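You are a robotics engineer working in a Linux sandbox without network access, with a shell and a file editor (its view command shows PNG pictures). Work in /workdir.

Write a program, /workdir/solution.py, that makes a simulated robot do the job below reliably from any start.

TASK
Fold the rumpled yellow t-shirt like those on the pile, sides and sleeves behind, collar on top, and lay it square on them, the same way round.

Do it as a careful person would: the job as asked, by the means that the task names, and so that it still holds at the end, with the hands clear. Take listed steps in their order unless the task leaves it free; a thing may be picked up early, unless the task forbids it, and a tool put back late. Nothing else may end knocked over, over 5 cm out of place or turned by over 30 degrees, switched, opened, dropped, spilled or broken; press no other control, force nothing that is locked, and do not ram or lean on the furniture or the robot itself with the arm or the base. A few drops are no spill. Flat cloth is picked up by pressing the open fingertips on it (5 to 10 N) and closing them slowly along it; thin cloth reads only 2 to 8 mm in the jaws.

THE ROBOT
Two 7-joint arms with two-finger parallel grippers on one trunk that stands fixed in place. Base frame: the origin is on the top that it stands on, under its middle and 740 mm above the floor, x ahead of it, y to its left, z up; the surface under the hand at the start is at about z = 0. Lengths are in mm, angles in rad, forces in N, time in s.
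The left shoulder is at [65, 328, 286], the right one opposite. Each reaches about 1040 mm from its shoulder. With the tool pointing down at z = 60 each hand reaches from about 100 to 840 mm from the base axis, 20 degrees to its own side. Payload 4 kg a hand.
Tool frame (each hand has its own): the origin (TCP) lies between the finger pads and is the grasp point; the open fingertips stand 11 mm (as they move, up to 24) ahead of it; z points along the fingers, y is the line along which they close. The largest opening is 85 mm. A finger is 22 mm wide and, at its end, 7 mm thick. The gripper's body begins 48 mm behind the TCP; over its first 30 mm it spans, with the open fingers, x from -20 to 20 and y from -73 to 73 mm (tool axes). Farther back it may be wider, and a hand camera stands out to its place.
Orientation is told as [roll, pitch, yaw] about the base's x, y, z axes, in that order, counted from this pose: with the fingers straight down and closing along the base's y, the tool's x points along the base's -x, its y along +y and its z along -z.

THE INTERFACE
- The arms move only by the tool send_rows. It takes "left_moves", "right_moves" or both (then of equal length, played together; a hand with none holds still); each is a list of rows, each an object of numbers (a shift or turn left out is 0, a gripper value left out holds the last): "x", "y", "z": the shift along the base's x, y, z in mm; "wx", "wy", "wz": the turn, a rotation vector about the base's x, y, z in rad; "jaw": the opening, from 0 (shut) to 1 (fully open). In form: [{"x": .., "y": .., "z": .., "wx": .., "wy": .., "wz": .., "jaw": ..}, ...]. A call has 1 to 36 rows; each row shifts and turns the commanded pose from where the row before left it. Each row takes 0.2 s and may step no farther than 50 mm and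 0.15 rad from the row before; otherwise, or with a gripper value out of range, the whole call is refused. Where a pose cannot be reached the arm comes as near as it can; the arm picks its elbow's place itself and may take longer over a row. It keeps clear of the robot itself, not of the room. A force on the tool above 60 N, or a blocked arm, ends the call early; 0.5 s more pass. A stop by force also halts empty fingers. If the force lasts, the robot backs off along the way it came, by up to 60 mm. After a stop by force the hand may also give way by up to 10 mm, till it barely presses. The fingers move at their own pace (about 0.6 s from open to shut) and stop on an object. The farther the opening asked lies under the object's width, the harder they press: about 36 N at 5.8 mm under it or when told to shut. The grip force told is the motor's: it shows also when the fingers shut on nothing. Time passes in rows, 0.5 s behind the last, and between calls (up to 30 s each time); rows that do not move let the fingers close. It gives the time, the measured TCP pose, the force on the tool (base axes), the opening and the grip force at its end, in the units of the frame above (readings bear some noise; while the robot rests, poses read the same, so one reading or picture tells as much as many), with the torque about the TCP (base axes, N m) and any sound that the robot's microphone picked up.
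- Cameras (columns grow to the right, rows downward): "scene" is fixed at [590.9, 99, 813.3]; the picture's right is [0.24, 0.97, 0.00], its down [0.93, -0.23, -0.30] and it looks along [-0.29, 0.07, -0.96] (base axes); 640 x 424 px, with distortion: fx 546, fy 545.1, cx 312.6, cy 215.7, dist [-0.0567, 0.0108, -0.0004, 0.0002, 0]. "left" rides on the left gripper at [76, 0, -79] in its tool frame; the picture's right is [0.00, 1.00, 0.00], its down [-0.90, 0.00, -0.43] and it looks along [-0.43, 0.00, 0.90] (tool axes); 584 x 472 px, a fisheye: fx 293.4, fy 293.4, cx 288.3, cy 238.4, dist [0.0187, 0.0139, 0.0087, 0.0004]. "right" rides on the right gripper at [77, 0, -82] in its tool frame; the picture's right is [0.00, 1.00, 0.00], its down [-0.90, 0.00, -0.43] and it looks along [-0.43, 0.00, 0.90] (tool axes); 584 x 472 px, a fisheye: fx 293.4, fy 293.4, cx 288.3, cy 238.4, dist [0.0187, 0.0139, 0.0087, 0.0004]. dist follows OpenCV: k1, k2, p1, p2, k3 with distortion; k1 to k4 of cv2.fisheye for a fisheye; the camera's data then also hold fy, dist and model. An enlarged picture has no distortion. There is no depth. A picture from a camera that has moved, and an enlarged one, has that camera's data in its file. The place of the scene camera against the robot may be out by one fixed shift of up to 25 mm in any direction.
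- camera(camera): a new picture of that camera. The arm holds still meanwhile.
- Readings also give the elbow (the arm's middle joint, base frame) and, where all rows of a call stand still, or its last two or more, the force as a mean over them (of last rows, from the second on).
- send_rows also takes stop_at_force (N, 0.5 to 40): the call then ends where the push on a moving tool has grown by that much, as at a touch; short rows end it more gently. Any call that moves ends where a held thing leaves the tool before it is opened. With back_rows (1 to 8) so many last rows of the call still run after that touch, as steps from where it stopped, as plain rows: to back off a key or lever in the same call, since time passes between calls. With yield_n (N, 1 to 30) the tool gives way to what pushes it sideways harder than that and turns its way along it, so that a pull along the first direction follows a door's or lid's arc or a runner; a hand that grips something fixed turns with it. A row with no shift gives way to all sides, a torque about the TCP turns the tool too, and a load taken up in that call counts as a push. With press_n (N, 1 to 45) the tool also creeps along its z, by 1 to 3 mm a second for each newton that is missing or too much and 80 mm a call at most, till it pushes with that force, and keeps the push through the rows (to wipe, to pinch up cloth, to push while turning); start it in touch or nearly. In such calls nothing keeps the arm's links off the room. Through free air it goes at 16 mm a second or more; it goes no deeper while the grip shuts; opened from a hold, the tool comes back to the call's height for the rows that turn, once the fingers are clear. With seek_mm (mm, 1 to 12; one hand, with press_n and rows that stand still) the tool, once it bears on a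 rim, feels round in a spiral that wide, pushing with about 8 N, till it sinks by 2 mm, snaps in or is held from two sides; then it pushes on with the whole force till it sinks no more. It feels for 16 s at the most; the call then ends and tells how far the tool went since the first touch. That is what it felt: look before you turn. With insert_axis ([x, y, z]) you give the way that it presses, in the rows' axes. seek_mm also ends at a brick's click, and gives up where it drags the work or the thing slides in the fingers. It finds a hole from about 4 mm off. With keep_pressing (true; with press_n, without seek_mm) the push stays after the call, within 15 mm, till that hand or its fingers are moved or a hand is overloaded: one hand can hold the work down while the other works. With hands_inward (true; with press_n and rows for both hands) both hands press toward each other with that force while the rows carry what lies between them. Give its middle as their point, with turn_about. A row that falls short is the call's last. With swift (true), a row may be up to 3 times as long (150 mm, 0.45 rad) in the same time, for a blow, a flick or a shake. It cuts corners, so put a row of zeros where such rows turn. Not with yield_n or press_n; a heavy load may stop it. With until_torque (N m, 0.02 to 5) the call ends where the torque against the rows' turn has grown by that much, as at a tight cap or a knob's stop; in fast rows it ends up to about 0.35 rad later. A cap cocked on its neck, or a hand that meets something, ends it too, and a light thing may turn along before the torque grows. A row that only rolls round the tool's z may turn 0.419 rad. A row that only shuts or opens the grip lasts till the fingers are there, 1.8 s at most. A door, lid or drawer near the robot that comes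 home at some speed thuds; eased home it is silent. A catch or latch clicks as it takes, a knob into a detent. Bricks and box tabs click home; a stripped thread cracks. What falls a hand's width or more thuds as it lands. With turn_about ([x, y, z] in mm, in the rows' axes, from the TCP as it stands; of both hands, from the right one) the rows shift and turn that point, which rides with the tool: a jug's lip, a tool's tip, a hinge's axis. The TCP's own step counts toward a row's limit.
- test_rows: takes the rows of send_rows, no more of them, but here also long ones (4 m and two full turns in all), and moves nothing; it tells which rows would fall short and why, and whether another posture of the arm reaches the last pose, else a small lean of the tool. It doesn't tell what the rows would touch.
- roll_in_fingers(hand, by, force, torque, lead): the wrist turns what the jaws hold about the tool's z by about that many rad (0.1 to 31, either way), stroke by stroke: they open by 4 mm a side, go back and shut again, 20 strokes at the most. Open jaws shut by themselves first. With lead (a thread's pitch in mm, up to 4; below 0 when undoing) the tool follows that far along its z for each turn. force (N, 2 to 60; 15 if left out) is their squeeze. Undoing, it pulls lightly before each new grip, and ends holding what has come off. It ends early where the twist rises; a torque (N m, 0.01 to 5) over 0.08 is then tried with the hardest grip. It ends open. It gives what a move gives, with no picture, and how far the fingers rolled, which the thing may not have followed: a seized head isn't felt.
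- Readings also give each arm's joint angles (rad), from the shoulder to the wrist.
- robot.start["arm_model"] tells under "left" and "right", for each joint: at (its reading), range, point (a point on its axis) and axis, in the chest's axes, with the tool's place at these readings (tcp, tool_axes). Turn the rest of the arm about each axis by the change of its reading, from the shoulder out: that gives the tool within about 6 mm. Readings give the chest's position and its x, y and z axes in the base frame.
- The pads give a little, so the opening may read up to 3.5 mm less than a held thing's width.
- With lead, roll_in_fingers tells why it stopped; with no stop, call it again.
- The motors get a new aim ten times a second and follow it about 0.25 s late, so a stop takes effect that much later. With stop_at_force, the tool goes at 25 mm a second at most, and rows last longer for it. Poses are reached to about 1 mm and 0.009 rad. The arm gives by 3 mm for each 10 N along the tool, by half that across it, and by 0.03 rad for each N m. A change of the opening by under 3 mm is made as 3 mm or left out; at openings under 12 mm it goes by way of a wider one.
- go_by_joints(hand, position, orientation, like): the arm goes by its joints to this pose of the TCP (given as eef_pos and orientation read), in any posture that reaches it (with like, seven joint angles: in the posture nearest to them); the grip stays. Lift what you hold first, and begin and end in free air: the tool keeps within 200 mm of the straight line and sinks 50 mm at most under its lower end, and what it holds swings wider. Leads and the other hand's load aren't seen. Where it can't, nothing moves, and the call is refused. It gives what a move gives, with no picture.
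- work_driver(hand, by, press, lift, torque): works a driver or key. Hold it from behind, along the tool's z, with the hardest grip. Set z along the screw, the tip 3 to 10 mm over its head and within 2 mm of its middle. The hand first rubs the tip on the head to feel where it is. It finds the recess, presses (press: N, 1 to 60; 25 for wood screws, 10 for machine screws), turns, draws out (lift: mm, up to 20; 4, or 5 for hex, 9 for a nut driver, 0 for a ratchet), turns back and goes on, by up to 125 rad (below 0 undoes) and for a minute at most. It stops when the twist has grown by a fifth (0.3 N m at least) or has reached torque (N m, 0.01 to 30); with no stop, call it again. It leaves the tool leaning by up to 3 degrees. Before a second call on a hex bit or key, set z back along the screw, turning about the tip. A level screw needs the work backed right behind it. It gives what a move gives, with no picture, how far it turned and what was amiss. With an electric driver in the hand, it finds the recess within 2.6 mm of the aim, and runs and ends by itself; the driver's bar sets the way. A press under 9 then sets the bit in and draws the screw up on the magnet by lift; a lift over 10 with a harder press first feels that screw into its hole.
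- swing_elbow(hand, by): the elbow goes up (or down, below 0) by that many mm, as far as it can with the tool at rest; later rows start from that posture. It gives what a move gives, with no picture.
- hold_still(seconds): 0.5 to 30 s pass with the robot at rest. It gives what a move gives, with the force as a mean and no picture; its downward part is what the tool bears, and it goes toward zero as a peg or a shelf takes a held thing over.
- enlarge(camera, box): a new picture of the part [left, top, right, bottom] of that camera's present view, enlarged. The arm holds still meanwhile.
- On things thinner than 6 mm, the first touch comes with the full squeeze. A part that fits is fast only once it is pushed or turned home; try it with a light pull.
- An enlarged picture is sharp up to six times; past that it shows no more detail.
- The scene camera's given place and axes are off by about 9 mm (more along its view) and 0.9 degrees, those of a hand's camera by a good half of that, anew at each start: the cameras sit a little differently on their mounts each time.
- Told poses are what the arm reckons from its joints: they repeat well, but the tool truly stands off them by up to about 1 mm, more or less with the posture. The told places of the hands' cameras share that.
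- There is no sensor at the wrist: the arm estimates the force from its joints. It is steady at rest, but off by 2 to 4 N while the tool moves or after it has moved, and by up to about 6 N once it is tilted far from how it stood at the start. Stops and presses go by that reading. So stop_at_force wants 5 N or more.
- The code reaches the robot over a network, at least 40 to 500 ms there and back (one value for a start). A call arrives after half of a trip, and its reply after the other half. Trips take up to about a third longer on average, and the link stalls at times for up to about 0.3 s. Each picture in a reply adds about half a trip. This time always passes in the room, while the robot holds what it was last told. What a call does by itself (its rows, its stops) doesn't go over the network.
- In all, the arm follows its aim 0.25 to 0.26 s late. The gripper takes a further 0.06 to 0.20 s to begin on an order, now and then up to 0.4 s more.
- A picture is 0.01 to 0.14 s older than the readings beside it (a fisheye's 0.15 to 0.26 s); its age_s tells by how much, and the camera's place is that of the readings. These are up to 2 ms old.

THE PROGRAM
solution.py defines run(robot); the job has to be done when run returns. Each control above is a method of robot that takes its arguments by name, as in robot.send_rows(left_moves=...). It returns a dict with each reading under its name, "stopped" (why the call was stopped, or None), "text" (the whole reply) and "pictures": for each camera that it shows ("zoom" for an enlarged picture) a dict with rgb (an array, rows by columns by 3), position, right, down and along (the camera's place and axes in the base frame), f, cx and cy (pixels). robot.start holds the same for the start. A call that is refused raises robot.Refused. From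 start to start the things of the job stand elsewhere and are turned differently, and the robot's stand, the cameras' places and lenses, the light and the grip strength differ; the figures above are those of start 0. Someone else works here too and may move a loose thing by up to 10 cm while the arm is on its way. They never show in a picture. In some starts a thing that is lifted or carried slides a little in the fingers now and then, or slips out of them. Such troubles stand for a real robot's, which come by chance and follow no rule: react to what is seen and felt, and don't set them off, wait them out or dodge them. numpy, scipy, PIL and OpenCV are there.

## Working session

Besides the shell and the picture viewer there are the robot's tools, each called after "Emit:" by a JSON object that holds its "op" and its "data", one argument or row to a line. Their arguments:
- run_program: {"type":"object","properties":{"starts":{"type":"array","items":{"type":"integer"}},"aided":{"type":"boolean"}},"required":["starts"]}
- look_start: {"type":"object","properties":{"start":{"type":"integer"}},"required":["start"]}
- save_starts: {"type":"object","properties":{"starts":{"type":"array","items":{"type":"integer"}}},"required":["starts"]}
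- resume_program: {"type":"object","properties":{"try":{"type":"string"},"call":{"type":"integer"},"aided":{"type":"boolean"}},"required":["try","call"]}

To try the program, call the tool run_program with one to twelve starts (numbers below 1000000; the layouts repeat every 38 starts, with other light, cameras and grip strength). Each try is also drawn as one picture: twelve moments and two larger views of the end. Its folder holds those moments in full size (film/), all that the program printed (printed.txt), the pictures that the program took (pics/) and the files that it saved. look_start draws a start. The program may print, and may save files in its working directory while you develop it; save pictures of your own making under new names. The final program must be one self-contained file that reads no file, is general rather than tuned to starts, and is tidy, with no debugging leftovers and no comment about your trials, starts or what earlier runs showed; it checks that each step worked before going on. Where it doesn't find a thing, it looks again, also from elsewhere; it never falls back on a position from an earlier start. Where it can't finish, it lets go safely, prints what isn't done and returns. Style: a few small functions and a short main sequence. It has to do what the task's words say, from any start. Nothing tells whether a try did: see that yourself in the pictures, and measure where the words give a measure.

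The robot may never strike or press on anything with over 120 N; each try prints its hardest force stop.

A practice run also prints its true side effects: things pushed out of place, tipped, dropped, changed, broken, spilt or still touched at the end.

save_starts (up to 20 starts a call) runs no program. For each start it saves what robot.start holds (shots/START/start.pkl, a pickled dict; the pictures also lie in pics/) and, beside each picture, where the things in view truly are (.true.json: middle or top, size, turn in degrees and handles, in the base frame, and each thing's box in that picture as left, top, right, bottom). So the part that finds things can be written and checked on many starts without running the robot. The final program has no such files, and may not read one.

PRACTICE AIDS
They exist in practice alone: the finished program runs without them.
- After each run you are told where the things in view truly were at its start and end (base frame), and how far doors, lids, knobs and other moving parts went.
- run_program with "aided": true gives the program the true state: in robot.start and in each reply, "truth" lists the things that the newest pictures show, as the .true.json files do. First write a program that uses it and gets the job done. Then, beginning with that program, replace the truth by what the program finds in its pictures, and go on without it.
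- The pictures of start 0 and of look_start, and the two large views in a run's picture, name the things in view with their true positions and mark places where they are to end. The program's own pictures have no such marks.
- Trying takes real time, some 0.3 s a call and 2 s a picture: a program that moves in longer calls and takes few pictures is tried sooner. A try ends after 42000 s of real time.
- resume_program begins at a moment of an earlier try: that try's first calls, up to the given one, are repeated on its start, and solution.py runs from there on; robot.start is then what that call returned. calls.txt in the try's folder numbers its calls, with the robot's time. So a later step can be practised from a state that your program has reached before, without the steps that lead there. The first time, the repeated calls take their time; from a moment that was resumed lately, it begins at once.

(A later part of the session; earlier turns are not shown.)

```bash
cd /workdir; sed -n 1,420p solution.py
```

```text
"""Fold the rumpled yellow t-shirt like those on the pile and lay it on them."""
from contextlib import suppress
from itertools import combinations

import cv2
import numpy as np
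from scipy import ndimage
from scipy.optimize import least_squares
from scipy.spatial.transform import Rotation

HANDS = ('left', 'right')
CELL, ORIGIN, SHAPE = 2.0, np.array([-260.0, -800.0]), (740, 800)
GRID = ORIGIN + CELL * np.moveaxis(np.indices(SHAPE), 0, -1)
UNSEEN, GLARE, OTHER, WOOD, YELLOW, PILE = range(6)
AXES, LEVER = ('right', 'down', 'along'), 700


def unit(v):
    return v / (np.linalg.norm(v, axis=-1, keepdims=True) + 1e-9)


def heading(v):
    return np.arctan2(v[..., 1], v[..., 0])


def toward(angle):
    return np.stack([np.cos(angle), np.sin(angle)], -1)


def left_of(v):
    return np.stack([-v[..., 1], v[..., 0]], -1)


def length(v):
    return np.linalg.norm(v, axis=-1)


def wrap(angle):
    return (angle + np.pi) % (2 * np.pi) - np.pi


def turned(v, angle):
    return v * np.cos(angle)[..., None] + left_of(v) * np.sin(angle)[..., None]


def excess(amount, scale):
    """A cost that is 0 up to a limit and 1 where the limit is passed by scale."""
    return (np.maximum(amount, 0) / scale) ** 2


# ---------------------------------------------------------------- pictures

def project(pic, points):
    """Pixel places of points in the base frame; negative where a point can't be seen."""
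    d = points - pic['position']
    x, y, z = d @ pic['right'], d @ pic['down'], d @ pic['along']
    off_axis = np.arctan2(np.hypot(x, y), z)
    scale = off_axis * np.polyval([*pic['dist'][::-1], 1], off_axis ** 2) / (np.hypot(x, y) + 1e-9)
    seen = off_axis < 1.3
    u, v = pic['f'] * x * scale + pic['cx'], pic['fy'] * y * scale + pic['cy']
    return np.where(seen, u, -99).astype('f4'), np.where(seen, v, -99).astype('f4')


def from_above(pic, image, z, blend=cv2.INTER_NEAREST):
    """An image that goes with the picture, as a map of the level plane at height z."""
    return cv2.remap(image, *project(pic, np.dstack([GRID, np.full(SHAPE, z)])), blend)


def corrected(pic, error):
    """The picture with its camera shifted (mm) and turned (mm at LEVER's end) along and about its own axes."""
    axes = np.array([pic[name] for name in AXES])
    shift, turn = error.reshape(2, 3) @ axes
    axes = Rotation.from_rotvec(turn / LEVER).apply(axes)
    return {**pic, 'position': pic['position'] + shift, **dict(zip(AXES, axes))}


def drift(pic, spot):
    """How a spot on the table's map moves with the errors of both cameras."""
    axes, ray = np.array([pic[name] for name in AXES]), np.r_[spot, 0] - pic['position']
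    moves = np.vstack([axes, np.cross(axes, ray) / LEVER])
    return np.kron([pic['hand'] == h for h in HANDS], (moves - ray * moves[:, 2:] / ray[2]).T[:2])


def grain(pic):
    """A map of the table's grain, and where it lies bare all round."""
    view = np.log(from_above(pic, pic['rgb'].mean(-1, 'f4'), 0, cv2.INTER_LINEAR) + 10)
    bare = ndimage.minimum_filter(from_above(pic, pic['labels'], 0) == WOOD, 65, mode='constant')
    return cv2.GaussianBlur(view, (0, 0), 0.8) - cv2.GaussianBlur(view, (0, 0), 6), bare


def camera_errors(pics):
    """How each hand's camera sits off its told place, found by making the pictures agree on the table's grain."""
    effects, gaps = [np.eye(12)], [np.zeros(12)]
    for (a, grain_a, bare_a), (b, grain_b, bare_b) in combinations([(pic, *grain(pic)) for pic in pics], 2):
        for cell in 30.0 * np.argwhere((bare_a & bare_b)[::30, ::30]):
            match = cv2.matchTemplate(cv2.getRectSubPix(grain_a, (91, 91), cell[::-1]),
                                      cv2.getRectSubPix(grain_b, (51, 51), cell[::-1]), cv2.TM_CCOEFF_NORMED)
            if match.max() > 0.5:
                gaps.append(CELL * (np.array(np.unravel_index(match.argmax(), match.shape)) - 20))
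                effects.append(drift(b, ORIGIN + CELL * cell) - drift(a, ORIGIN + CELL * cell))
    effects, gaps = np.vstack(effects), np.hstack(gaps)
    errors = least_squares(lambda errors: effects @ errors - gaps, np.zeros(12), loss='soft_l1').x
    return dict(zip(HANDS, errors.reshape(2, 6)))


def hsv_of(pic):
    return cv2.split(cv2.cvtColor(cv2.GaussianBlur(pic['rgb'].astype('f4') / 255, (0, 0), 0.7), cv2.COLOR_RGB2HSV))


def label(pic):
    """Sort the pixels by colour. Colours count from the table's, which takes out a colour cast."""
    hue, sat, val = hsv_of(pic)
    tint, level = hue + 25 * sat, sat + 0.6 * val
    woody = (hue > 15) & (tint < 52) & (sat > 0.2) & (sat < 0.56) & (level > 0.7)
    if woody.sum() < 500:
        return np.full(hue.shape, UNSEEN, 'u1')
    wood_hue, wood_sat, wood_val, wood_tint, wood_level = (np.median(a[woody]) for a in (hue, sat, val, tint, level))
    labels = np.full(hue.shape, OTHER, 'u1')
    labels[(abs(tint - wood_tint) < 11) & (level > wood_level - 0.19) & (sat < wood_sat + 0.2)] = WOOD
    labels[(hue > 85) & (hue < 250) & (sat > np.interp(val, [0.6, 0.9], [0.2, 0.12])) & (val > 0.2)] = PILE
    vivid = sat > np.interp(val, [0.15, 0.6, 0.85, 0.96], [0.55, 0.33, 0.22, 0.08])
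    pale = (val > 1.03 * wood_val) & (sat > 0.05) & (sat < 0.3)
    pale &= (hue > wood_hue + 12) & (hue < np.minimum(100, 125 - 200 * sat))
    yellow = (tint > wood_tint + 9.5) & (hue > wood_hue + 4) & (hue < 72) & vivid
    labels[yellow] = YELLOW
    labels[pale & ~yellow | (val > 0.97) & (sat < np.where(yellow, 0.4, 0.12))] = GLARE
    rows, columns = np.indices(hue.shape)
    down, aside = (rows - pic['cy']) / pic['f'], abs(columns - pic['cx']) / pic['f']
    gripper = down > np.where(abs(aside - 0.38) < 0.14, 0.17, 0.3)
    labels[gripper | (np.hypot(down, aside) > 1)] = UNSEEN
    return labels


def solid(mask):
    """A map without specks and holes."""
    return ndimage.binary_fill_holes(cv2.morphologyEx(mask.astype('u1'), cv2.MORPH_OPEN, np.ones((3, 3), 'u1')))


def blob(mask):
    """The largest solid patch of a map."""
    parts, _ = ndimage.label(solid(mask), np.ones((3, 3)))
    return parts == 1 + np.argmax(np.bincount(parts.ravel(), minlength=2)[1:])


def area(mask):
    return mask.sum() * CELL ** 2


def outline(mask):
    """The rim of a patch as points 2 mm apart, counter-clockwise."""
    rim = max(cv2.findContours(mask.astype('u1'), cv2.RETR_EXTERNAL, cv2.CHAIN_APPROX_NONE)[0], key=len)
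    rim = ndimage.gaussian_filter1d(ORIGIN + CELL * rim[:, 0, ::-1], 1.0, axis=0, mode='wrap')
    if np.sum(left_of(rim) * np.roll(rim, -1, 0)) < 0:
        rim = rim[::-1]
    rim = np.vstack([rim, rim[:1]])
    run = np.r_[0, np.cumsum(length(np.diff(rim, axis=0)))]
    at = np.arange(0, run[-1], 2.0)
    return np.column_stack([np.interp(at, run, rim[:, i]) for i in (0, 1)])


def bends(rim, span=12):
    """For each point of a rim, how far it turns there (convex above 0) and the outward direction."""
    before, after = unit(rim - np.roll(rim, span, 0)), unit(np.roll(rim, -span, 0) - rim)
    return wrap(heading(after) - heading(before)), -left_of(unit(before + after))


def corners(rim, least=0.6):
    turn, _ = bends(rim)
    return np.flatnonzero((turn == ndimage.maximum_filter1d(turn, 21, mode='wrap')) & (turn > least))


# ---------------------------------------------------------------- the arms

TIP = 24          # from the TCP to the shut fingertips
LEAST_SPAN = 262  # from shoulder to wrist, with the elbow fully bent
MOST_ROLL = 2.8   # of the last joint, to either side


class Trouble(Exception):
    """A step went wrong; the shirt has to be looked at afresh."""


class Missed(Trouble):
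    """A pinch got no cloth, so the shirt lies much as it did."""


class OutOfReach(Exception):
    """The job can't be finished, however often it is begun again."""


def pose(xy, z, yaw=0.0, lean=(0.0, 0.0), jaw=0.0):
    """An aim for a hand's fingertips, or an array of them. lean is the fingers' level direction, as long as their tilt."""
    xy, lean = np.asarray(xy, float), np.asarray(lean, float)
    return np.stack(np.broadcast_arrays(xy[..., 0], xy[..., 1], z, yaw, lean[..., 0], lean[..., 1], jaw), -1)


def turn_of(aim):
    tilt = np.stack([aim[..., 5], -aim[..., 4], 0 * aim[..., 3]], -1)
    return Rotation.from_rotvec(tilt) * Rotation.from_rotvec(aim[..., 3:4] * [0, 0, 1])


def raised(level, angle):
    """The direction that rises by an angle from a level one."""
    return np.concatenate([unit(level) * np.cos(angle)[..., None], np.sin(angle)[..., None]], -1)


def pointing(aim):
    return raised(aim[..., 4:6], length(aim[..., 4:6]) - np.pi / 2)


def between(a, b, shares):
    return a[..., None, :] + (b - a)[..., None, :] * np.array(shares)[:, None]


class Arm:
    """The build of one arm: what it reaches and where its links then are, with the elbow up."""

    def __init__(self, start, hand):
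        model = start['arm_model'][hand]
        joints = np.array(model['point'])
        self.shoulder = np.r_[joints[0, :2], joints[1, 2]] + start['chest position']
        self.foot, self.side = self.shoulder[:2], np.sign(self.shoulder[1])
        self.upper, self.fore, self.hand = length(np.diff([*joints[1::2], model['tcp']], axis=0)) + [0, 0, TIP]

    def elbow_and_wrist(self, aims):
        wrist = aims[..., :3] - self.hand * pointing(aims)
        out = wrist - self.shoulder
        span = length(out)
        kink = np.arccos(np.clip((span ** 2 + self.upper ** 2 - self.fore ** 2) / (2 * span * self.upper), -1, 1))
        return self.shoulder + self.upper * raised(out[..., :2], np.arcsin(out[..., 2] / span) + kink), wrist

    def shortfall(self, aims):
        """By about how many mm each aim lies beyond what shoulder, elbow and wrist allow."""
        elbow, wrist = self.elbow_and_wrist(aims)
        span = length(wrist - self.shoulder)
        bend = np.arccos(np.clip(np.sum(unit(wrist - elbow) * pointing(aims), -1), -1, 1))
        return np.maximum.reduce([span - (self.upper + self.fore - 17), LEAST_SPAN - span, 300 * (bend - 1.8)])

    def within_reach(self, aims):
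        """The aims, each leant from or toward the shoulder as little as reaching it takes."""
        flat = aims.reshape(-1, 7).copy()
        cramped = length(self.elbow_and_wrist(flat)[1] - self.shoulder) < LEAST_SPAN
        step = pose([0, 0], 0, lean=unit(flat[:, :2] - self.foot) * np.where(cramped, -0.015, 0.025)[:, None])
        short = self.shortfall(flat)
        leaning = np.flatnonzero(short > 0)
        while len(leaning):
            less = self.shortfall(flat[leaning] + step[leaning])
            gain = less < short[leaning] - 0.3
            leaning, less = leaning[gain], less[gain]
            flat[leaning] += step[leaning]
            short[leaning] = less
            leaning = leaning[less > 0]
        return flat.reshape(aims.shape)

    def yaw_range(self, aims):
        """The middle of the yaws that the wrist allows, and their reach to either side; a bent elbow adds to it."""
        out = self.elbow_and_wrist(aims)[1] - self.shoulder
        swing = np.interp(length(out), [560, 690, 720], [0.75, 0.4, 0.33])
        return heading(out) + np.pi - self.side * swing / 2, MOST_ROLL + swing / 2

    def spine(self, aims):
        """Points along the arm, from the fingers back."""
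        elbow, wrist = self.elbow_and_wrist(aims)
        return np.concatenate([between(aims[..., :3], wrist, [0.2, 0.5, 0.75, 1]),
                               between(wrist, elbow, [0.25, 0.5, 0.75, 1]),
                               between(elbow, self.shoulder, [0.25, 0.5, 0.75])], -2)


class Arms:
    """Both arms: their readings, moves through lists of aims, and their cameras."""

    def __init__(self, robot):
        self.robot, self.now = robot, robot.start
        self.arm = {h: Arm(robot.start, h) for h in HANDS}
        self.posts = np.array([robot.start['chest position'][:2], *(a.foot for a in self.arm.values())])
        self.jaw = dict.fromkeys(HANDS, 1.0)
        self.camera_error = {h: np.zeros(6) for h in HANDS}
        self.pile, self.table = None, np.zeros(SHAPE, bool)

    def turn(self, hand):
        return Rotation.from_euler('xyz', self.now[hand + '_orientation'])

    def at(self, hand, shift=(0, 0, 0), jaw=None):
        """The hand's present pose as an aim, with the given changes."""
        fingers = self.turn(hand).apply([0, 0, -1])
        place = self.now[hand + '_eef_pos'] + TIP * fingers + shift
        aim = pose(place[:2], place[2], 0, unit(fingers[:2]) * np.arccos(min(-fingers[2], 1)),
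                   self.jaw[hand] if jaw is None else jaw)
        forearm = self.arm[hand].elbow_and_wrist(aim)[1] - shift - self.now[hand + '_elbow']
        about = heading(forearm) + np.pi - self.arm[hand].side * self.now[hand + '_joint angles'][6]
        aim[3] = about + wrap((turn_of(aim).inv() * self.turn(hand)).as_rotvec()[2] - about)
        return aim

    def span(self):
        return length(self.at('left')[:2] - self.at('right')[:2])

    def holds(self, hand, thickness=1.0):
        return self.jaw[hand] == 0 and self.now[hand + '_gripper_width'] > thickness

    def rows(self, legs, step):
        """Rows that take the hands through the legs, each a dict with an aim for every hand that moves."""
        last = {h: self.at(h) for h in legs[0]}
        sent, rows = dict(last), {h: [] for h in last}
        for leg in legs:
            fine = np.array([[sent[h], *self.arm[h].within_reach(np.linspace(last[h], leg[h], 41)[1:])] for h in leg])
            change = np.diff(fine, axis=1)
            effort = np.maximum(length(change[..., :3]) / step, (abs(change[..., 3]) + length(change[..., 4:6])) / 0.145)
            done = np.r_[0, np.cumsum(effort.max(0) + 1e-6)]
            marks = np.linspace(0, done[-1], int(done[-1]) + 2)
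            for h, path in zip(leg, fine):
                path = np.column_stack([np.interp(marks, done, column) for column in path.T])
                steps = np.hstack([np.diff(path[:, :3] - TIP * pointing(path), axis=0),
                                   (turn_of(path[1:]) * turn_of(path[:-1]).inv()).as_rotvec()])
                rows[h] += [dict(zip(('x', 'y', 'z', 'wx', 'wy', 'wz', 'jaw'), map(float, [*s, leg[h][6]]))) for s in steps]
                sent[h], last[h] = path[-1], leg[h]
        return rows

    def move(self, *legs, step=46, **options):
        """Go through the legs; tells whether the hands got to the end."""
        rows = self.rows(legs, step)
        for h, aim in legs[-1].items():
            self.jaw[h] = aim[6]
        for first in range(0, len(rows[next(iter(rows))]), 36):
            self.now = self.robot.send_rows(**{h + '_moves': r[first:first + 36] for h, r in rows.items()}, **options)
            if self.now['stopped'] or 'out of reach' in self.now['text']:
                return False
        return True

    def rest_aim(self, hand):
        return pose(self.arm[hand].foot * [1, 1.15] + [330, 0], 376, np.pi, jaw=1)

    def drawn_back(self, hand, aim):
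        """An aim part of the way toward rest, with the wrist wound no farther."""
        back = aim + np.array([0.4, 0.4, 0.4, 0, 0.4, 0.4, 0]) * (self.rest_aim(hand) - aim)
        before, after = self.arm[hand].yaw_range(np.array([aim, back]))[0]
        roll = max(abs(aim[3] - before), 2)
        back[3] = np.clip(back[3], after - roll, after + roll)
        return back

    def travel(self, aims):
        """Take the hands to their aims, or to rest; they draw apart on the way, to turn clear of each other."""
        aims = {h: aims.get(h, self.rest_aim(h)) for h in HANDS}
        legs = [{h: self.drawn_back(h, aim) for h, aim in end.items()} for end in ({h: self.at(h) for h in HANDS}, aims)]
        return self.move(*legs, aims, aims, aims) or self.move(aims, aims, aims)

    def unwind(self):
        """Bring both arms into a posture with the elbow up and the last joint free to turn either way."""
        for hand in HANDS:
            with suppress(self.robot.Refused):
                self.now = self.robot.go_by_joints(hand=hand, position=(self.rest_aim(hand)[:3] + [0, 0, TIP]).tolist(),
                                                   orientation=[0, 0, np.pi], like=[0, 0.3, 0, 1.4, 0, 1.4, 0])

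    def straighten(self):
        """Unwind the arms where an elbow has drifted to the side."""
        if max(abs(self.now[h + '_joint angles'][2]) for h in HANDS) > 0.5:
            self.travel({})
            self.unwind()

    def picture(self, hand):
        """A labelled picture from the hand's camera, with the robot's own links blanked out."""
        pic = corrected(self.robot.camera(camera=hand)['pictures'][hand], self.camera_error[hand])
        pic.update(hand=hand, labels=label(pic))
        links = [[[*self.posts[0], 0], [*self.posts[0], 600]]]
        for h, arm in self.arm.items():
            joints = [[*arm.foot, 0], arm.shoulder, self.now[h + '_elbow'], arm.elbow_and_wrist(self.at(h))[1]]
            links += zip(joints, joints[1:] + [self.at(h)[:3]] * (h != hand))
        points = np.vstack([np.linspace(a, b, 12) for a, b in links])
        for u, v, far in zip(*project(pic, points), length(points - pic['position'])):
            if u != -99:
                cv2.circle(pic['labels'], (int(u), int(v)), int(pic['f'] * 62 / far), UNSEEN, -1)
        return pic


# ---------------------------------------------------------------- choosing how to move

PINCH_HEIGHT = 5
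TOO_AWKWARD = 50


def best_yaws(arm, path, other):
    """The yaws along a path and their cost, with the hand the way round that suits its wrist and the other hand."""
    free, most = arm.yaw_range(path)
    off = path[..., 3] - free
    middle = (off.max(-1, keepdims=True) + off.min(-1, keepdims=True)) / 2
    rolls = np.array([off - middle + wrap(middle + flip) for flip in (0, np.pi)])
    over = rolls - np.clip(rolls, -most, most)
    twist = np.where(abs(over[..., :1]) > abs(over[..., -1:]), over[..., :1], over[..., -1:])
    yaws = free + np.clip(rolls - twist, -most, most)
    cost = excess(abs(twist[..., 0]), 0.5) + excess(abs(over).max(-1), 0.6) + excess(abs(rolls).max(-1) - 1.4, 2)
    if other is not None:
        gap = (other - path)[..., :2]
        camera = yaws + np.pi - heading(gap)
        cost += excess(100 * np.cos(camera) + 50 * abs(np.sin(camera)) - length(gap) / 2, 8).max(-1)
    return np.where((cost[0] < cost[1])[..., None], *yaws), cost.min(0)


def fitted(arms, wishes):
    """The hands' paths as the arms can follow them, and how awkward that is; under about 3 is easy."""
    paths = {h: arms.arm[h].within_reach(wish) for h, wish in wishes.items()}
    spines = {h: arms.arm[h].spine(path) for h, path in paths.items()}
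    cost = 0
    for hand, path in paths.items():
        path[..., 3], yaw_cost = best_yaws(arms.arm[hand], path, next((p for h, p in paths.items() if h != hand), None))
        forced = length(path[..., 4:6] - wishes[hand][..., 4:6])
        cost += yaw_cost + excess(forced[..., 0], 0.25) + excess(forced[..., -1], 0.6) + excess(forced.max(-1), 1.0)
        cost += excess(arms.arm[hand].shortfall(path).max(-1), 4) + excess(70 - path[..., 0].min(-1), 20)
        to_posts = length(spines[hand][..., None, :2] - arms.posts)
        cost += excess(125 - to_posts[..., 0].min((-1, -2)), 15) + excess(140 - to_posts[..., :3, 1:].min((-1, -2, -3)), 15)
        if arms.pile:
            way = between(path[..., :-1, :3], path[..., 1:, :3], [0, 0.5, 1])
            in_pile = np.minimum(50 - arms.pile.distance(way[..., :2]), arms.pile.top + 3 - way[..., 2])
            cost += excess(in_pile.max((-1, -2)), 4)
    if len(paths) == 2:
        gaps = length(spines['left'][..., :, None, :] - spines['right'][..., None, :, :]).min(-1)
        apart = length(paths['left'][..., :2] - paths['right'][..., :2])[..., None]
        for wanted, scale in ((175, 14), (260, 90)):
            cost += excess((np.clip(apart - 5, 125, wanted) - gaps).max((-1, -2)), scale)
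    return paths, cost
```

```bash
cd /workdir; sed -n 420,800p solution.py
```

```text
def ways(arms, track):
    """Both ways to share a track's grips out among the hands. A track holds aims by station and by grip."""
    return [fitted(arms, {h: track[..., i, :] for i, h in enumerate(hands[:track.shape[-2]])})
            for hands in (HANDS, HANDS[::-1])]


def awkward(arms, track):
    return np.minimum(*(cost for _, cost in ways(arms, track)))


def easiest(arms, track):
    return min(ways(arms, track), key=lambda way: way[1])[0]


def placed(track, place):
    """A track given in a frame of its own, in the base frame. A place is x, y and a heading, or an array of them."""
    place = place[..., None, None, :]
    return pose(turned(track[..., :2], place[..., 2]) + place[..., :2], track[..., 2], track[..., 3] + place[..., 2],
                turned(track[..., 4:6], place[..., 2]))


def ahead(place, distance, turn=0.0):
    """The place that lies that far along a place's x, turned by an angle."""
    return np.concatenate([place[..., :2] + toward(place[..., 2]) * distance, place[..., 2:] + turn], -1)


def folding(grips, ends, outs, land, stations=7):
    """A track that takes each grip, pinched along its outward direction, over in an arch to its end."""
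    way = ends - grips
    t = np.linspace(0, 1, stations)[:, None]
    z = PINCH_HEIGHT + (land - PINCH_HEIGHT) * t + 0.375 * length(way) * np.sin(np.pi * t)
    return pose(grips + way * (1 - np.cos(np.pi * t[..., None])) / 2, z, heading(outs) + np.pi / 2,
                -0.4 * t[..., None] * unit(way))


def carrying(grips, outs, start, end, lay):
    """A track that lifts cloth by grips fixed in a frame, takes the frame from start to end and lays the cloth down
    behind it. lay tells for the last stations how far short of the end they are, their height and their backward lean."""
    start, end = np.broadcast_arrays(start, end)
    end = np.concatenate([end[..., :2], start[..., 2:] + wrap(end[..., 2:] - start[..., 2:])], -1)
    back, z, lean = np.transpose(lay)
    z, lean = np.r_[PINCH_HEIGHT, [z[0] + 15] * 3, z], np.r_[np.array([0, 0, 1 / 3, 2 / 3]) * lean[0], lean]
    places = np.stack([ahead(end, -distance) for distance in back], -2)
    places = np.concatenate([between(start, places[..., 0, :], [0, 0, 1 / 3, 2 / 3]), places], -2)
    held = pose(grips, z[:, None], heading(outs) + np.pi / 2, lean[:, None, None] * [-1, 0])
    return placed(held[:, None], places)[..., 0, :, :]


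def shirt_lay(hang, run, lean, spare=0):
    """The stations that lay down cloth of a hanging length, or longer by spare, while the hands go on by run."""
    return [[run + 30 + spare, hang + 6 + spare, 0], [run - 10, hang - 39, 0.2 * lean],
            [run / 2, hang - run / 2 - 9, 0.6 * lean], [30, hang - run + 21, lean], [0, 8, lean]]


def packet_lay(hang, floor, lean=0.6):
    """The stations that set the hanging packet's collar on a floor and lower the rest in a bow."""
    return [[hang + 24, floor + hang + 30, lean], [hang + 2, floor + hang - 2, lean],
            [0.6 * hang, floor + 0.6 * hang + 28, lean], [28, floor + 48, lean], [0, floor + 24, lean]]


# ---------------------------------------------------------------- looking

LOOK_HEIGHT = 450
SURVEY = np.array([[400.0, 0], [700, 0], [480, 330], [480, -330]])


def look(arms, spot):
    """A picture from each hand, with both pointing at the table beside a spot."""
    spot = np.maximum(spot * max(1, 400 / length(spot)), [250, -330])
    forward = unit(sum(unit(spot - arm.foot) for arm in arms.arm.values()))
    tilt = np.arange(0, 0.9, 0.02)
    views = {}
    for hand, side in zip(HANDS, (130, -130)):
        target = spot + side * left_of(forward)
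        out = unit(target - arms.arm[hand].foot)
        aims = pose(target - LOOK_HEIGHT * np.sin(tilt)[:, None] * out, LOOK_HEIGHT * np.cos(tilt),
                    np.pi + heading(forward), tilt[:, None] * out, 1)
        views[hand] = aims[np.argmin(arms.arm[hand].shortfall(aims))]
    arms.straighten()
    arms.travel(views)
    return [arms.picture(h) for h in HANDS]


def label_maps(pics, heights):
    return np.array([[from_above(pic, pic['labels'], z) for pic in pics] for z in np.atleast_1d(heights)])


def shirt_patch(pics, heights, table):
    """Where some picture shows the shirt at all of the heights, and none shows the table or the pile.
    Glare on the table counts as the shirt where the pictures agree on it."""
    maps = label_maps(pics, heights)
    bright = np.array([[solid(np.isin(view, (GLARE, YELLOW))) for view in views] for views in maps])
    shown = (maps == YELLOW).all(0).any(0) | bright.all((0, 1)) & table
    return blob(shown & ~np.any((maps >= WOOD) & ~bright, (0, 1)))


def pile_patch(pics, z, table):
    maps = label_maps(pics, z)[0]
    return blob((maps == PILE).any(0) & (maps != WOOD).all(0) & table)


def find(arms, thing, spot, z):
    """Pictures from above the shirt or the pile and its patch; it is sought at the spot, then all over the table."""
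    for spot in [spot, *SURVEY]:
        for _ in range(3):
            pics = look(arms, spot)
            mask = (shirt_patch if thing == 'shirt' else pile_patch)(pics, z, arms.table)
            if area(mask) < 4000:
                break
            if length(GRID[mask].mean(0) - spot) < 70:
                return pics, mask
            spot = GRID[mask].mean(0)
    raise Trouble(f'the {thing} is not to be seen')


def look_turned(arms, hand, spot):
    """Two pictures down on to the table near a spot, with the hand turned far to either side."""
    foot = arms.arm[hand].foot
    eye = foot + unit(spot - foot) * np.clip(length(spot - foot), 330, 470)
    for yaw in heading(eye - foot) + np.pi + np.array([-1.5, 1.5]):
        arms.travel({hand: pose(eye + 76 * toward(yaw), 396, yaw, jaw=1)})
        yield arms.picture(hand)


def table_room(pics, posts):
    """A map of how far each point lies inside the table's edge."""
    maps = label_maps(pics, 0)[0]
    top = np.sum(maps >= WOOD, 0) > np.sum(maps == OTHER, 0)
    top = blob(cv2.morphologyEx(top.astype('u1'), cv2.MORPH_OPEN, np.ones((15, 15), 'u1')))
    cells = np.vstack([np.argwhere(top), (posts - [60, 0] - ORIGIN) / CELL])
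    top = cv2.fillConvexPoly(np.zeros(SHAPE, 'u1'), cv2.convexHull(cells[:, ::-1].astype('i4')), 1)
    return CELL * (ndimage.distance_transform_edt(top) - ndimage.distance_transform_edt(1 - top))


class Pile:
    """The top shirt of the pile: its middle, size and height, and the direction in which its collar lies."""

    def __init__(self, arms, spot, z=30):
        pics, mask = find(arms, 'pile', spot, z)

        def share_shown(pic):
            return np.mean(from_above(pic, pic['labels'], z)[mask] == PILE)
        if min(map(share_shown, pics)) < 0.85:
            pics = sorted(pics + look(arms, spot - [0, np.copysign(220, spot[1])]), key=share_shown)[-2:]
        tops = []
        for pic in pics:
            hue = hsv_of(pic)[0]
            usual = np.median(from_above(pic, hue, z)[mask])
            tops.append(((pic['labels'] == PILE) & (abs(hue - usual) < 35)).astype('u1'))
        heights = np.arange(20.0, 110, 4)
        pairs = [[(from_above(p, t, z) > 0) & arms.table for p, t in zip(pics, tops)] for z in heights]
        best = np.argmax([(a & b).sum() / max((a | b).sum(), 1) for a, b in pairs])
        points = GRID[blob(pairs[best][0] & pairs[best][1])]
        if len(points) * CELL ** 2 < 15000:
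            raise Trouble('the pile is not clearly to be seen')
        middle, size, angle = cv2.minAreaRect(points.astype('f4'))
        axis = toward(np.radians(angle) + np.pi / 2 * (size[1] > size[0]))
        self.middle, self.width, self.long = np.array(middle), min(size) + 3 * CELL, max(size) + 4 * CELL
        along = (points - self.middle) @ axis
        self.up = axis * np.sign(np.sum(along < along.min() + 20) - np.sum(along > along.max() - 20))
        self.top = heights[best] + 8

    def distance(self, points):
        d = points - self.middle
        return np.maximum(abs(d @ self.up) - self.long / 2, abs(d @ left_of(self.up)) - self.width / 2)


class Shirt:
    """The shirt as last seen, in a frame at the middle of its hem: x toward the collar, y across."""

    def __init__(self, arms):
        self.arms, self.place = arms, np.zeros(3)
        self.see(SURVEY[0])

    def see(self, spot=None, z=4):
        self.pics, self.mask = find(self.arms, 'shirt', self.middle if spot is None else spot, z)
        self.middle, self.outline = GRID[self.mask].mean(0), outline(self.mask)

    @property
    def rim(self):
        return self.local(self.outline)

    def local(self, points):
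        return turned(points - self.place[:2], -self.place[2])

    def point(self, local):
        return self.place[:2] + turned(np.asarray(local, float), self.place[2])

    def edges(self, level):
        """The right and the left edge at that distance from the hem."""
        cut = self.rim[abs(self.rim[:, 0] - level) < 4, 1]
        return np.array([cut.min(), cut.max()]) if len(cut) else np.zeros(2)

    def ends(self, across):
        """How far along the cloth begins and ends at that distance from its middle line."""
        cut = self.rim[abs(self.rim[:, 1] - across) < 8, 0]
        return np.array([cut.min(), cut.max()]) if len(cut) else np.zeros(2)

    def find_hem(self, width, room, depth=100):
        """Set the frame at the squarest end of about that width on the table; tells how well it fills a rectangle."""
        points, best = GRID[self.mask], 0
        for up in toward(np.radians(np.arange(0, 360, 1.5))):
            along, across = self.outline @ up, self.outline @ left_of(up)
            end = across[along < along.min() + depth]
            origin = up * along.min() + left_of(up) * (end.min() + end.max()) / 2
            fill = np.sum(points @ up < along.min() + depth) * CELL ** 2 / (depth * np.ptp(end))
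            if abs(np.ptp(end) / width - 1) < 0.15 and room(origin) > 10 and fill > best:
                best, self.place = fill, np.r_[origin, heading(up)]
        return best

    def align(self, levels, middles):
        """Set the frame's x on a line through the given middles, and its origin on the hem."""
        slope, offset = np.polyfit(levels, middles, 1)
        self.place = np.r_[self.point([0, offset]), self.place[2] + np.arctan(slope)]
        middle = self.rim[abs(self.rim[:, 1]) < 60, 0]
        if not len(middle):
            raise Trouble('the shirt no longer lies where it did')
        self.place = ahead(self.place, middle.min())

    def shows_print(self, z=4):
        """Whether the dark print on the chest, which marks the front, is to be seen."""
        chest = np.all(abs(self.local(GRID) - [270, 0]) < [90, 70], -1) & self.arms.table
        pic, labels = max(zip(self.pics, label_maps(self.pics, z)[0]), key=lambda view: np.sum(view[1][chest] == YELLOW))
        inside = ndimage.binary_erosion(ndimage.binary_closing(np.isin(labels, (GLARE, YELLOW)), iterations=12), iterations=2)
        green = from_above(pic, pic['rgb'][..., 1].astype('f4'), z, cv2.INTER_LINEAR)
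        dark = chest & inside & np.isin(labels, (OTHER, WOOD)) & (green < 0.8 * np.median(green[self.mask]))
        return area(dark) > 500


# ---------------------------------------------------------------- where to work

SIDES = np.array([-1.0, 1.0])
OUTWARD, ONWARD = np.outer(SIDES, [0, 1]), np.array([[1.0, 0], [1, 0]])
BITE = 36   # how far inside an edge a deep pinch is made
NIP = 14    # the same for a shallow one
TAB = 42    # how much of the folded shirt, the packet, a pinch takes up
INSET = 34  # from the packet's sides to the grips


class Bench:
    """The table, the pile, and the site at which the shirt is best spread out and folded."""

    def __init__(self, arms, room, pile):
        self.arms, self.room_map, self.pile = arms, room, pile
        arms.pile = pile
        self.half, self.long = 0.85 * pile.width, 1.92 * pile.long
        self.site = self.best_place(self.flat_room, self.folding_cost)

    def check_pile(self, shirt):
        """Look at the pile again, unless the shirt hides it; if it has been moved, choose a new site."""
        before = self.pile
        if before.distance(GRID[shirt.mask]).min() > 0:
            self.pile = self.arms.pile = Pile(self.arms, before.middle)
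        if length(self.pile.middle - before.middle) > 20:
            self.site = self.best_place(self.flat_room, self.folding_cost)

    def room(self, points):
        cells = np.clip(((points - ORIGIN) / CELL).astype(int), 0, np.array(SHAPE) - 1)
        return self.room_map[cells[..., 0], cells[..., 1]]

    def clear(self, points):
        """Whether cloth at these points can be pinched, away from the table's edge and the pile."""
        return (self.room(points) > 15) & (self.pile.distance(points) > 38)

    def floor(self, points):
        """The height of what cloth lies on at these points."""
        return np.where(self.pile.distance(points) < 25, self.pile.top + 6, 0)

    def crowding(self, place, shape, edge_give, pile_give):
        """How badly a shape, given by its left half in shirt sizes, lies over the table's edge or on other things."""
        half = np.array(shape) * [self.long, self.half]
        points = turned(np.vstack([half, half * [1, -1]]), place[..., 2:]) + place[..., None, :2]
        things = np.vstack([self.arms.posts, self.pile.middle])
        box = np.array([half[:, 0].max() / 2, self.half])
        gaps = np.minimum((abs(turned(things - place[..., None, :2], -place[..., 2:]) - box * [1, 0]) - box).max(-1),
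                          length(points[..., None, :] - things).min(-2))
        return (excess(25 - self.room(points), np.tile(edge_give, 2)).sum(-1)
                + excess(60 - self.pile.distance(points), np.tile(pile_give, 2)).max(-1) + excess(80 - gaps.min(-1), 15))

    def flat_room(self, place):
        shape = [[0, 0], [0, 1], [0.2, 1], [0.4, 1], [0.6, 1], [0.68, 1.25], [0.76, 1.4], [0.88, 1], [1, 0.35]]
        return self.crowding(place, shape, [30, 15, 40, 40, 25, 9, 70, 70, 110], [8, 8, 12, 15, 15, 25, 25, 15, 15])

    def hem_room(self, place):
        shape = [[0, 0], [0, 1.2], [0.2, 1.1], [0.35, 1], [0.45, 1.4], [0.6, 1.4], [0.6, 0.6], [0.6, 0]]
        return self.crowding(place, shape, [30, 12, 40, 50, 110, 130, 50, 14], [15] * 8)

    def best_place(self, room, cost):
        """Search for the place of the hem and the collar's direction with the least crowding and cost."""
        chance = np.random.default_rng(0)
        places = chance.uniform([80, -500, -np.pi], [850, 500, np.pi], (30000, 3))
        to_shoulders = [length(places[:, :2] - arm.foot) for arm in self.arms.arm.values()]
        places = places[np.argsort(room(places) + excess(np.max(to_shoulders, 0) - 720, 50), kind='stable')[:1000]]
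        for spread in (50, 25, 12, 6):
            places = places[np.argsort(room(places) + cost(places))[:12]]
            places = np.vstack([places, chance.normal(np.repeat(places, 20, 0), [spread, spread, spread / 250])])
        total = room(places) + cost(places)
        return places[np.argmin(total)]

    def open_track(self, start, width, place):
        """The track that lays the shirt, held by its sleeves in the frame start, with its hem at a place."""
        run = self.long / 2
        lay = shirt_lay(0.7 * self.long, run, 0, 65)
        return carrying(OUTWARD * width / 2, OUTWARD, start, ahead(place, run), lay)[..., 1:, :, :]

    def hem_track(self, start, place, width=None):
        """The track that takes the hem's corners, with the frame start between them, and lays the shirt at a place."""
        grips = OUTWARD * (self.half - 0.7 * NIP if width is None else width / 2)
        return carrying(grips, OUTWARD + ONWARD, ahead(start, 0, np.pi), ahead(place, NIP, np.pi),
                        shirt_lay(self.long - 6, self.long - 6, 0.2))

    def packet_track(self, fold, size, face_up=False):
        """The track that takes the packet by its fold, at that frame, and lays it face up on the pile."""
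        long, width = size
        grips = OUTWARD * (width / 2 - INSET)
        end = ahead(np.r_[self.pile.middle, heading(-self.pile.up)], long / 2 - TAB + 22)
        return carrying(grips, -ONWARD, ahead(fold, NIP, np.pi * face_up), end, packet_lay(long - TAB, self.pile.top))

    def folding_cost(self, place):
        """How awkward all steps from laying the shirt out to stacking it are at a place."""
        line = self.pile.width / 2
        steps = [self.hem_track(place, place)[..., :3:-1, :, :]]
        for side in SIDES:
            grips = np.array([[30, self.half - BITE], [0.66 * self.long, 1.05 * self.half]]) * [1, side]
            ends = grips * [1, -1] + [0, 2 * line * side]
            steps.append(placed(folding(grips, ends, left_of(ONWARD), 10, 4), place))
        grips = OUTWARD * (line - INSET) + [BITE, 0]
        steps.append(placed(folding(grips, grips + [0.76 * self.long, 0], ONWARD, 18, 4), place))
        steps.append(self.packet_track(ahead(place, self.long - self.pile.long), (self.pile.long, 2 * line)))
        return sum(awkward(self.arms, step) for step in steps)

    def regrip_cost(self, place):
        """How awkward it is to take the shirt on to the site from a place, if its hem lands a little to either side."""
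        places = [ahead(ahead(ahead(place, -20, np.pi / 2), side), 0, -np.pi / 2) for side in (-30, 30)]
        return sum(awkward(self.arms, self.hem_track(start, self.site)[..., :5, :, :]) for start in places) / 2


# ---------------------------------------------------------------- handling cloth

def pinch(bench, paths, outs, jaw=0.55, steady=False, thickness=1.0):
    """Press the open fingers on the cloth's edge and close them. When steady, the inner finger stays put."""
    arms = bench.arms

    def opened(share, lift=0):
        aims = {}
        for (hand, path), out in zip(paths.items(), outs):
            closing = left_of(toward(path[0, 3]))
            slide = steady * 42 * jaw * share * closing * np.sign(closing @ out)
            aims[hand] = path[0] + [*slide, lift + bench.floor(path[0, :2]), 0, 0, 0, jaw * share]
        return aims
    arms.straighten()
    if not (arms.travel(opened(1, 100)) and arms.move(opened(1))):
        raise Missed('the hands did not get to the cloth')
    arms.move(*map(opened, [1] * 5 + list(np.linspace(1, 0, 12 if steady else 5)[1:])), press_n=7)
    if arms.now['stopped'] or not all(arms.holds(hand, thickness) for hand in paths):
        raise Missed('a pinch missed the cloth')


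def check_hold(arms, hands):
    if not all(map(arms.holds, hands)):
        raise Trouble('the cloth slipped from the fingers')


def follow(arms, paths, step=46):
    """Take the held cloth along the paths, leaving out a station that an arm can't get to."""
    stations = [dict(zip(paths, aims)) for aims in zip(*paths.values())][1:]
    while stations and not arms.move(*stations, step=step) and not arms.now['stopped']:
        gaps = [sum(length(aim[:3] - arms.at(h)[:3]) for h, aim in station.items()) for station in stations]
        stations = stations[np.argmin(gaps) + 1:]
    check_hold(arms, paths)
    if arms.now['stopped']:
        raise Trouble(arms.now['stopped'])


def let_go(arms, hands, stroke=None):
    """Open the fingers a little, draw them out backward or by a stroke that smooths the cloth, and lift them."""
    back = {h: 40 * arms.turn(h).apply([0, 0, 1]) if stroke is None else stroke for h in hands if arms.jaw[h] < 1}
    if back:
        arms.move(*({h: arms.at(h, share * back[h], jaw=0.33) for h in back} for share in (0, 1)))
        arms.move({h: arms.at(h, [0, 15 * arms.arm[h].side, 90]) for h in back})
```

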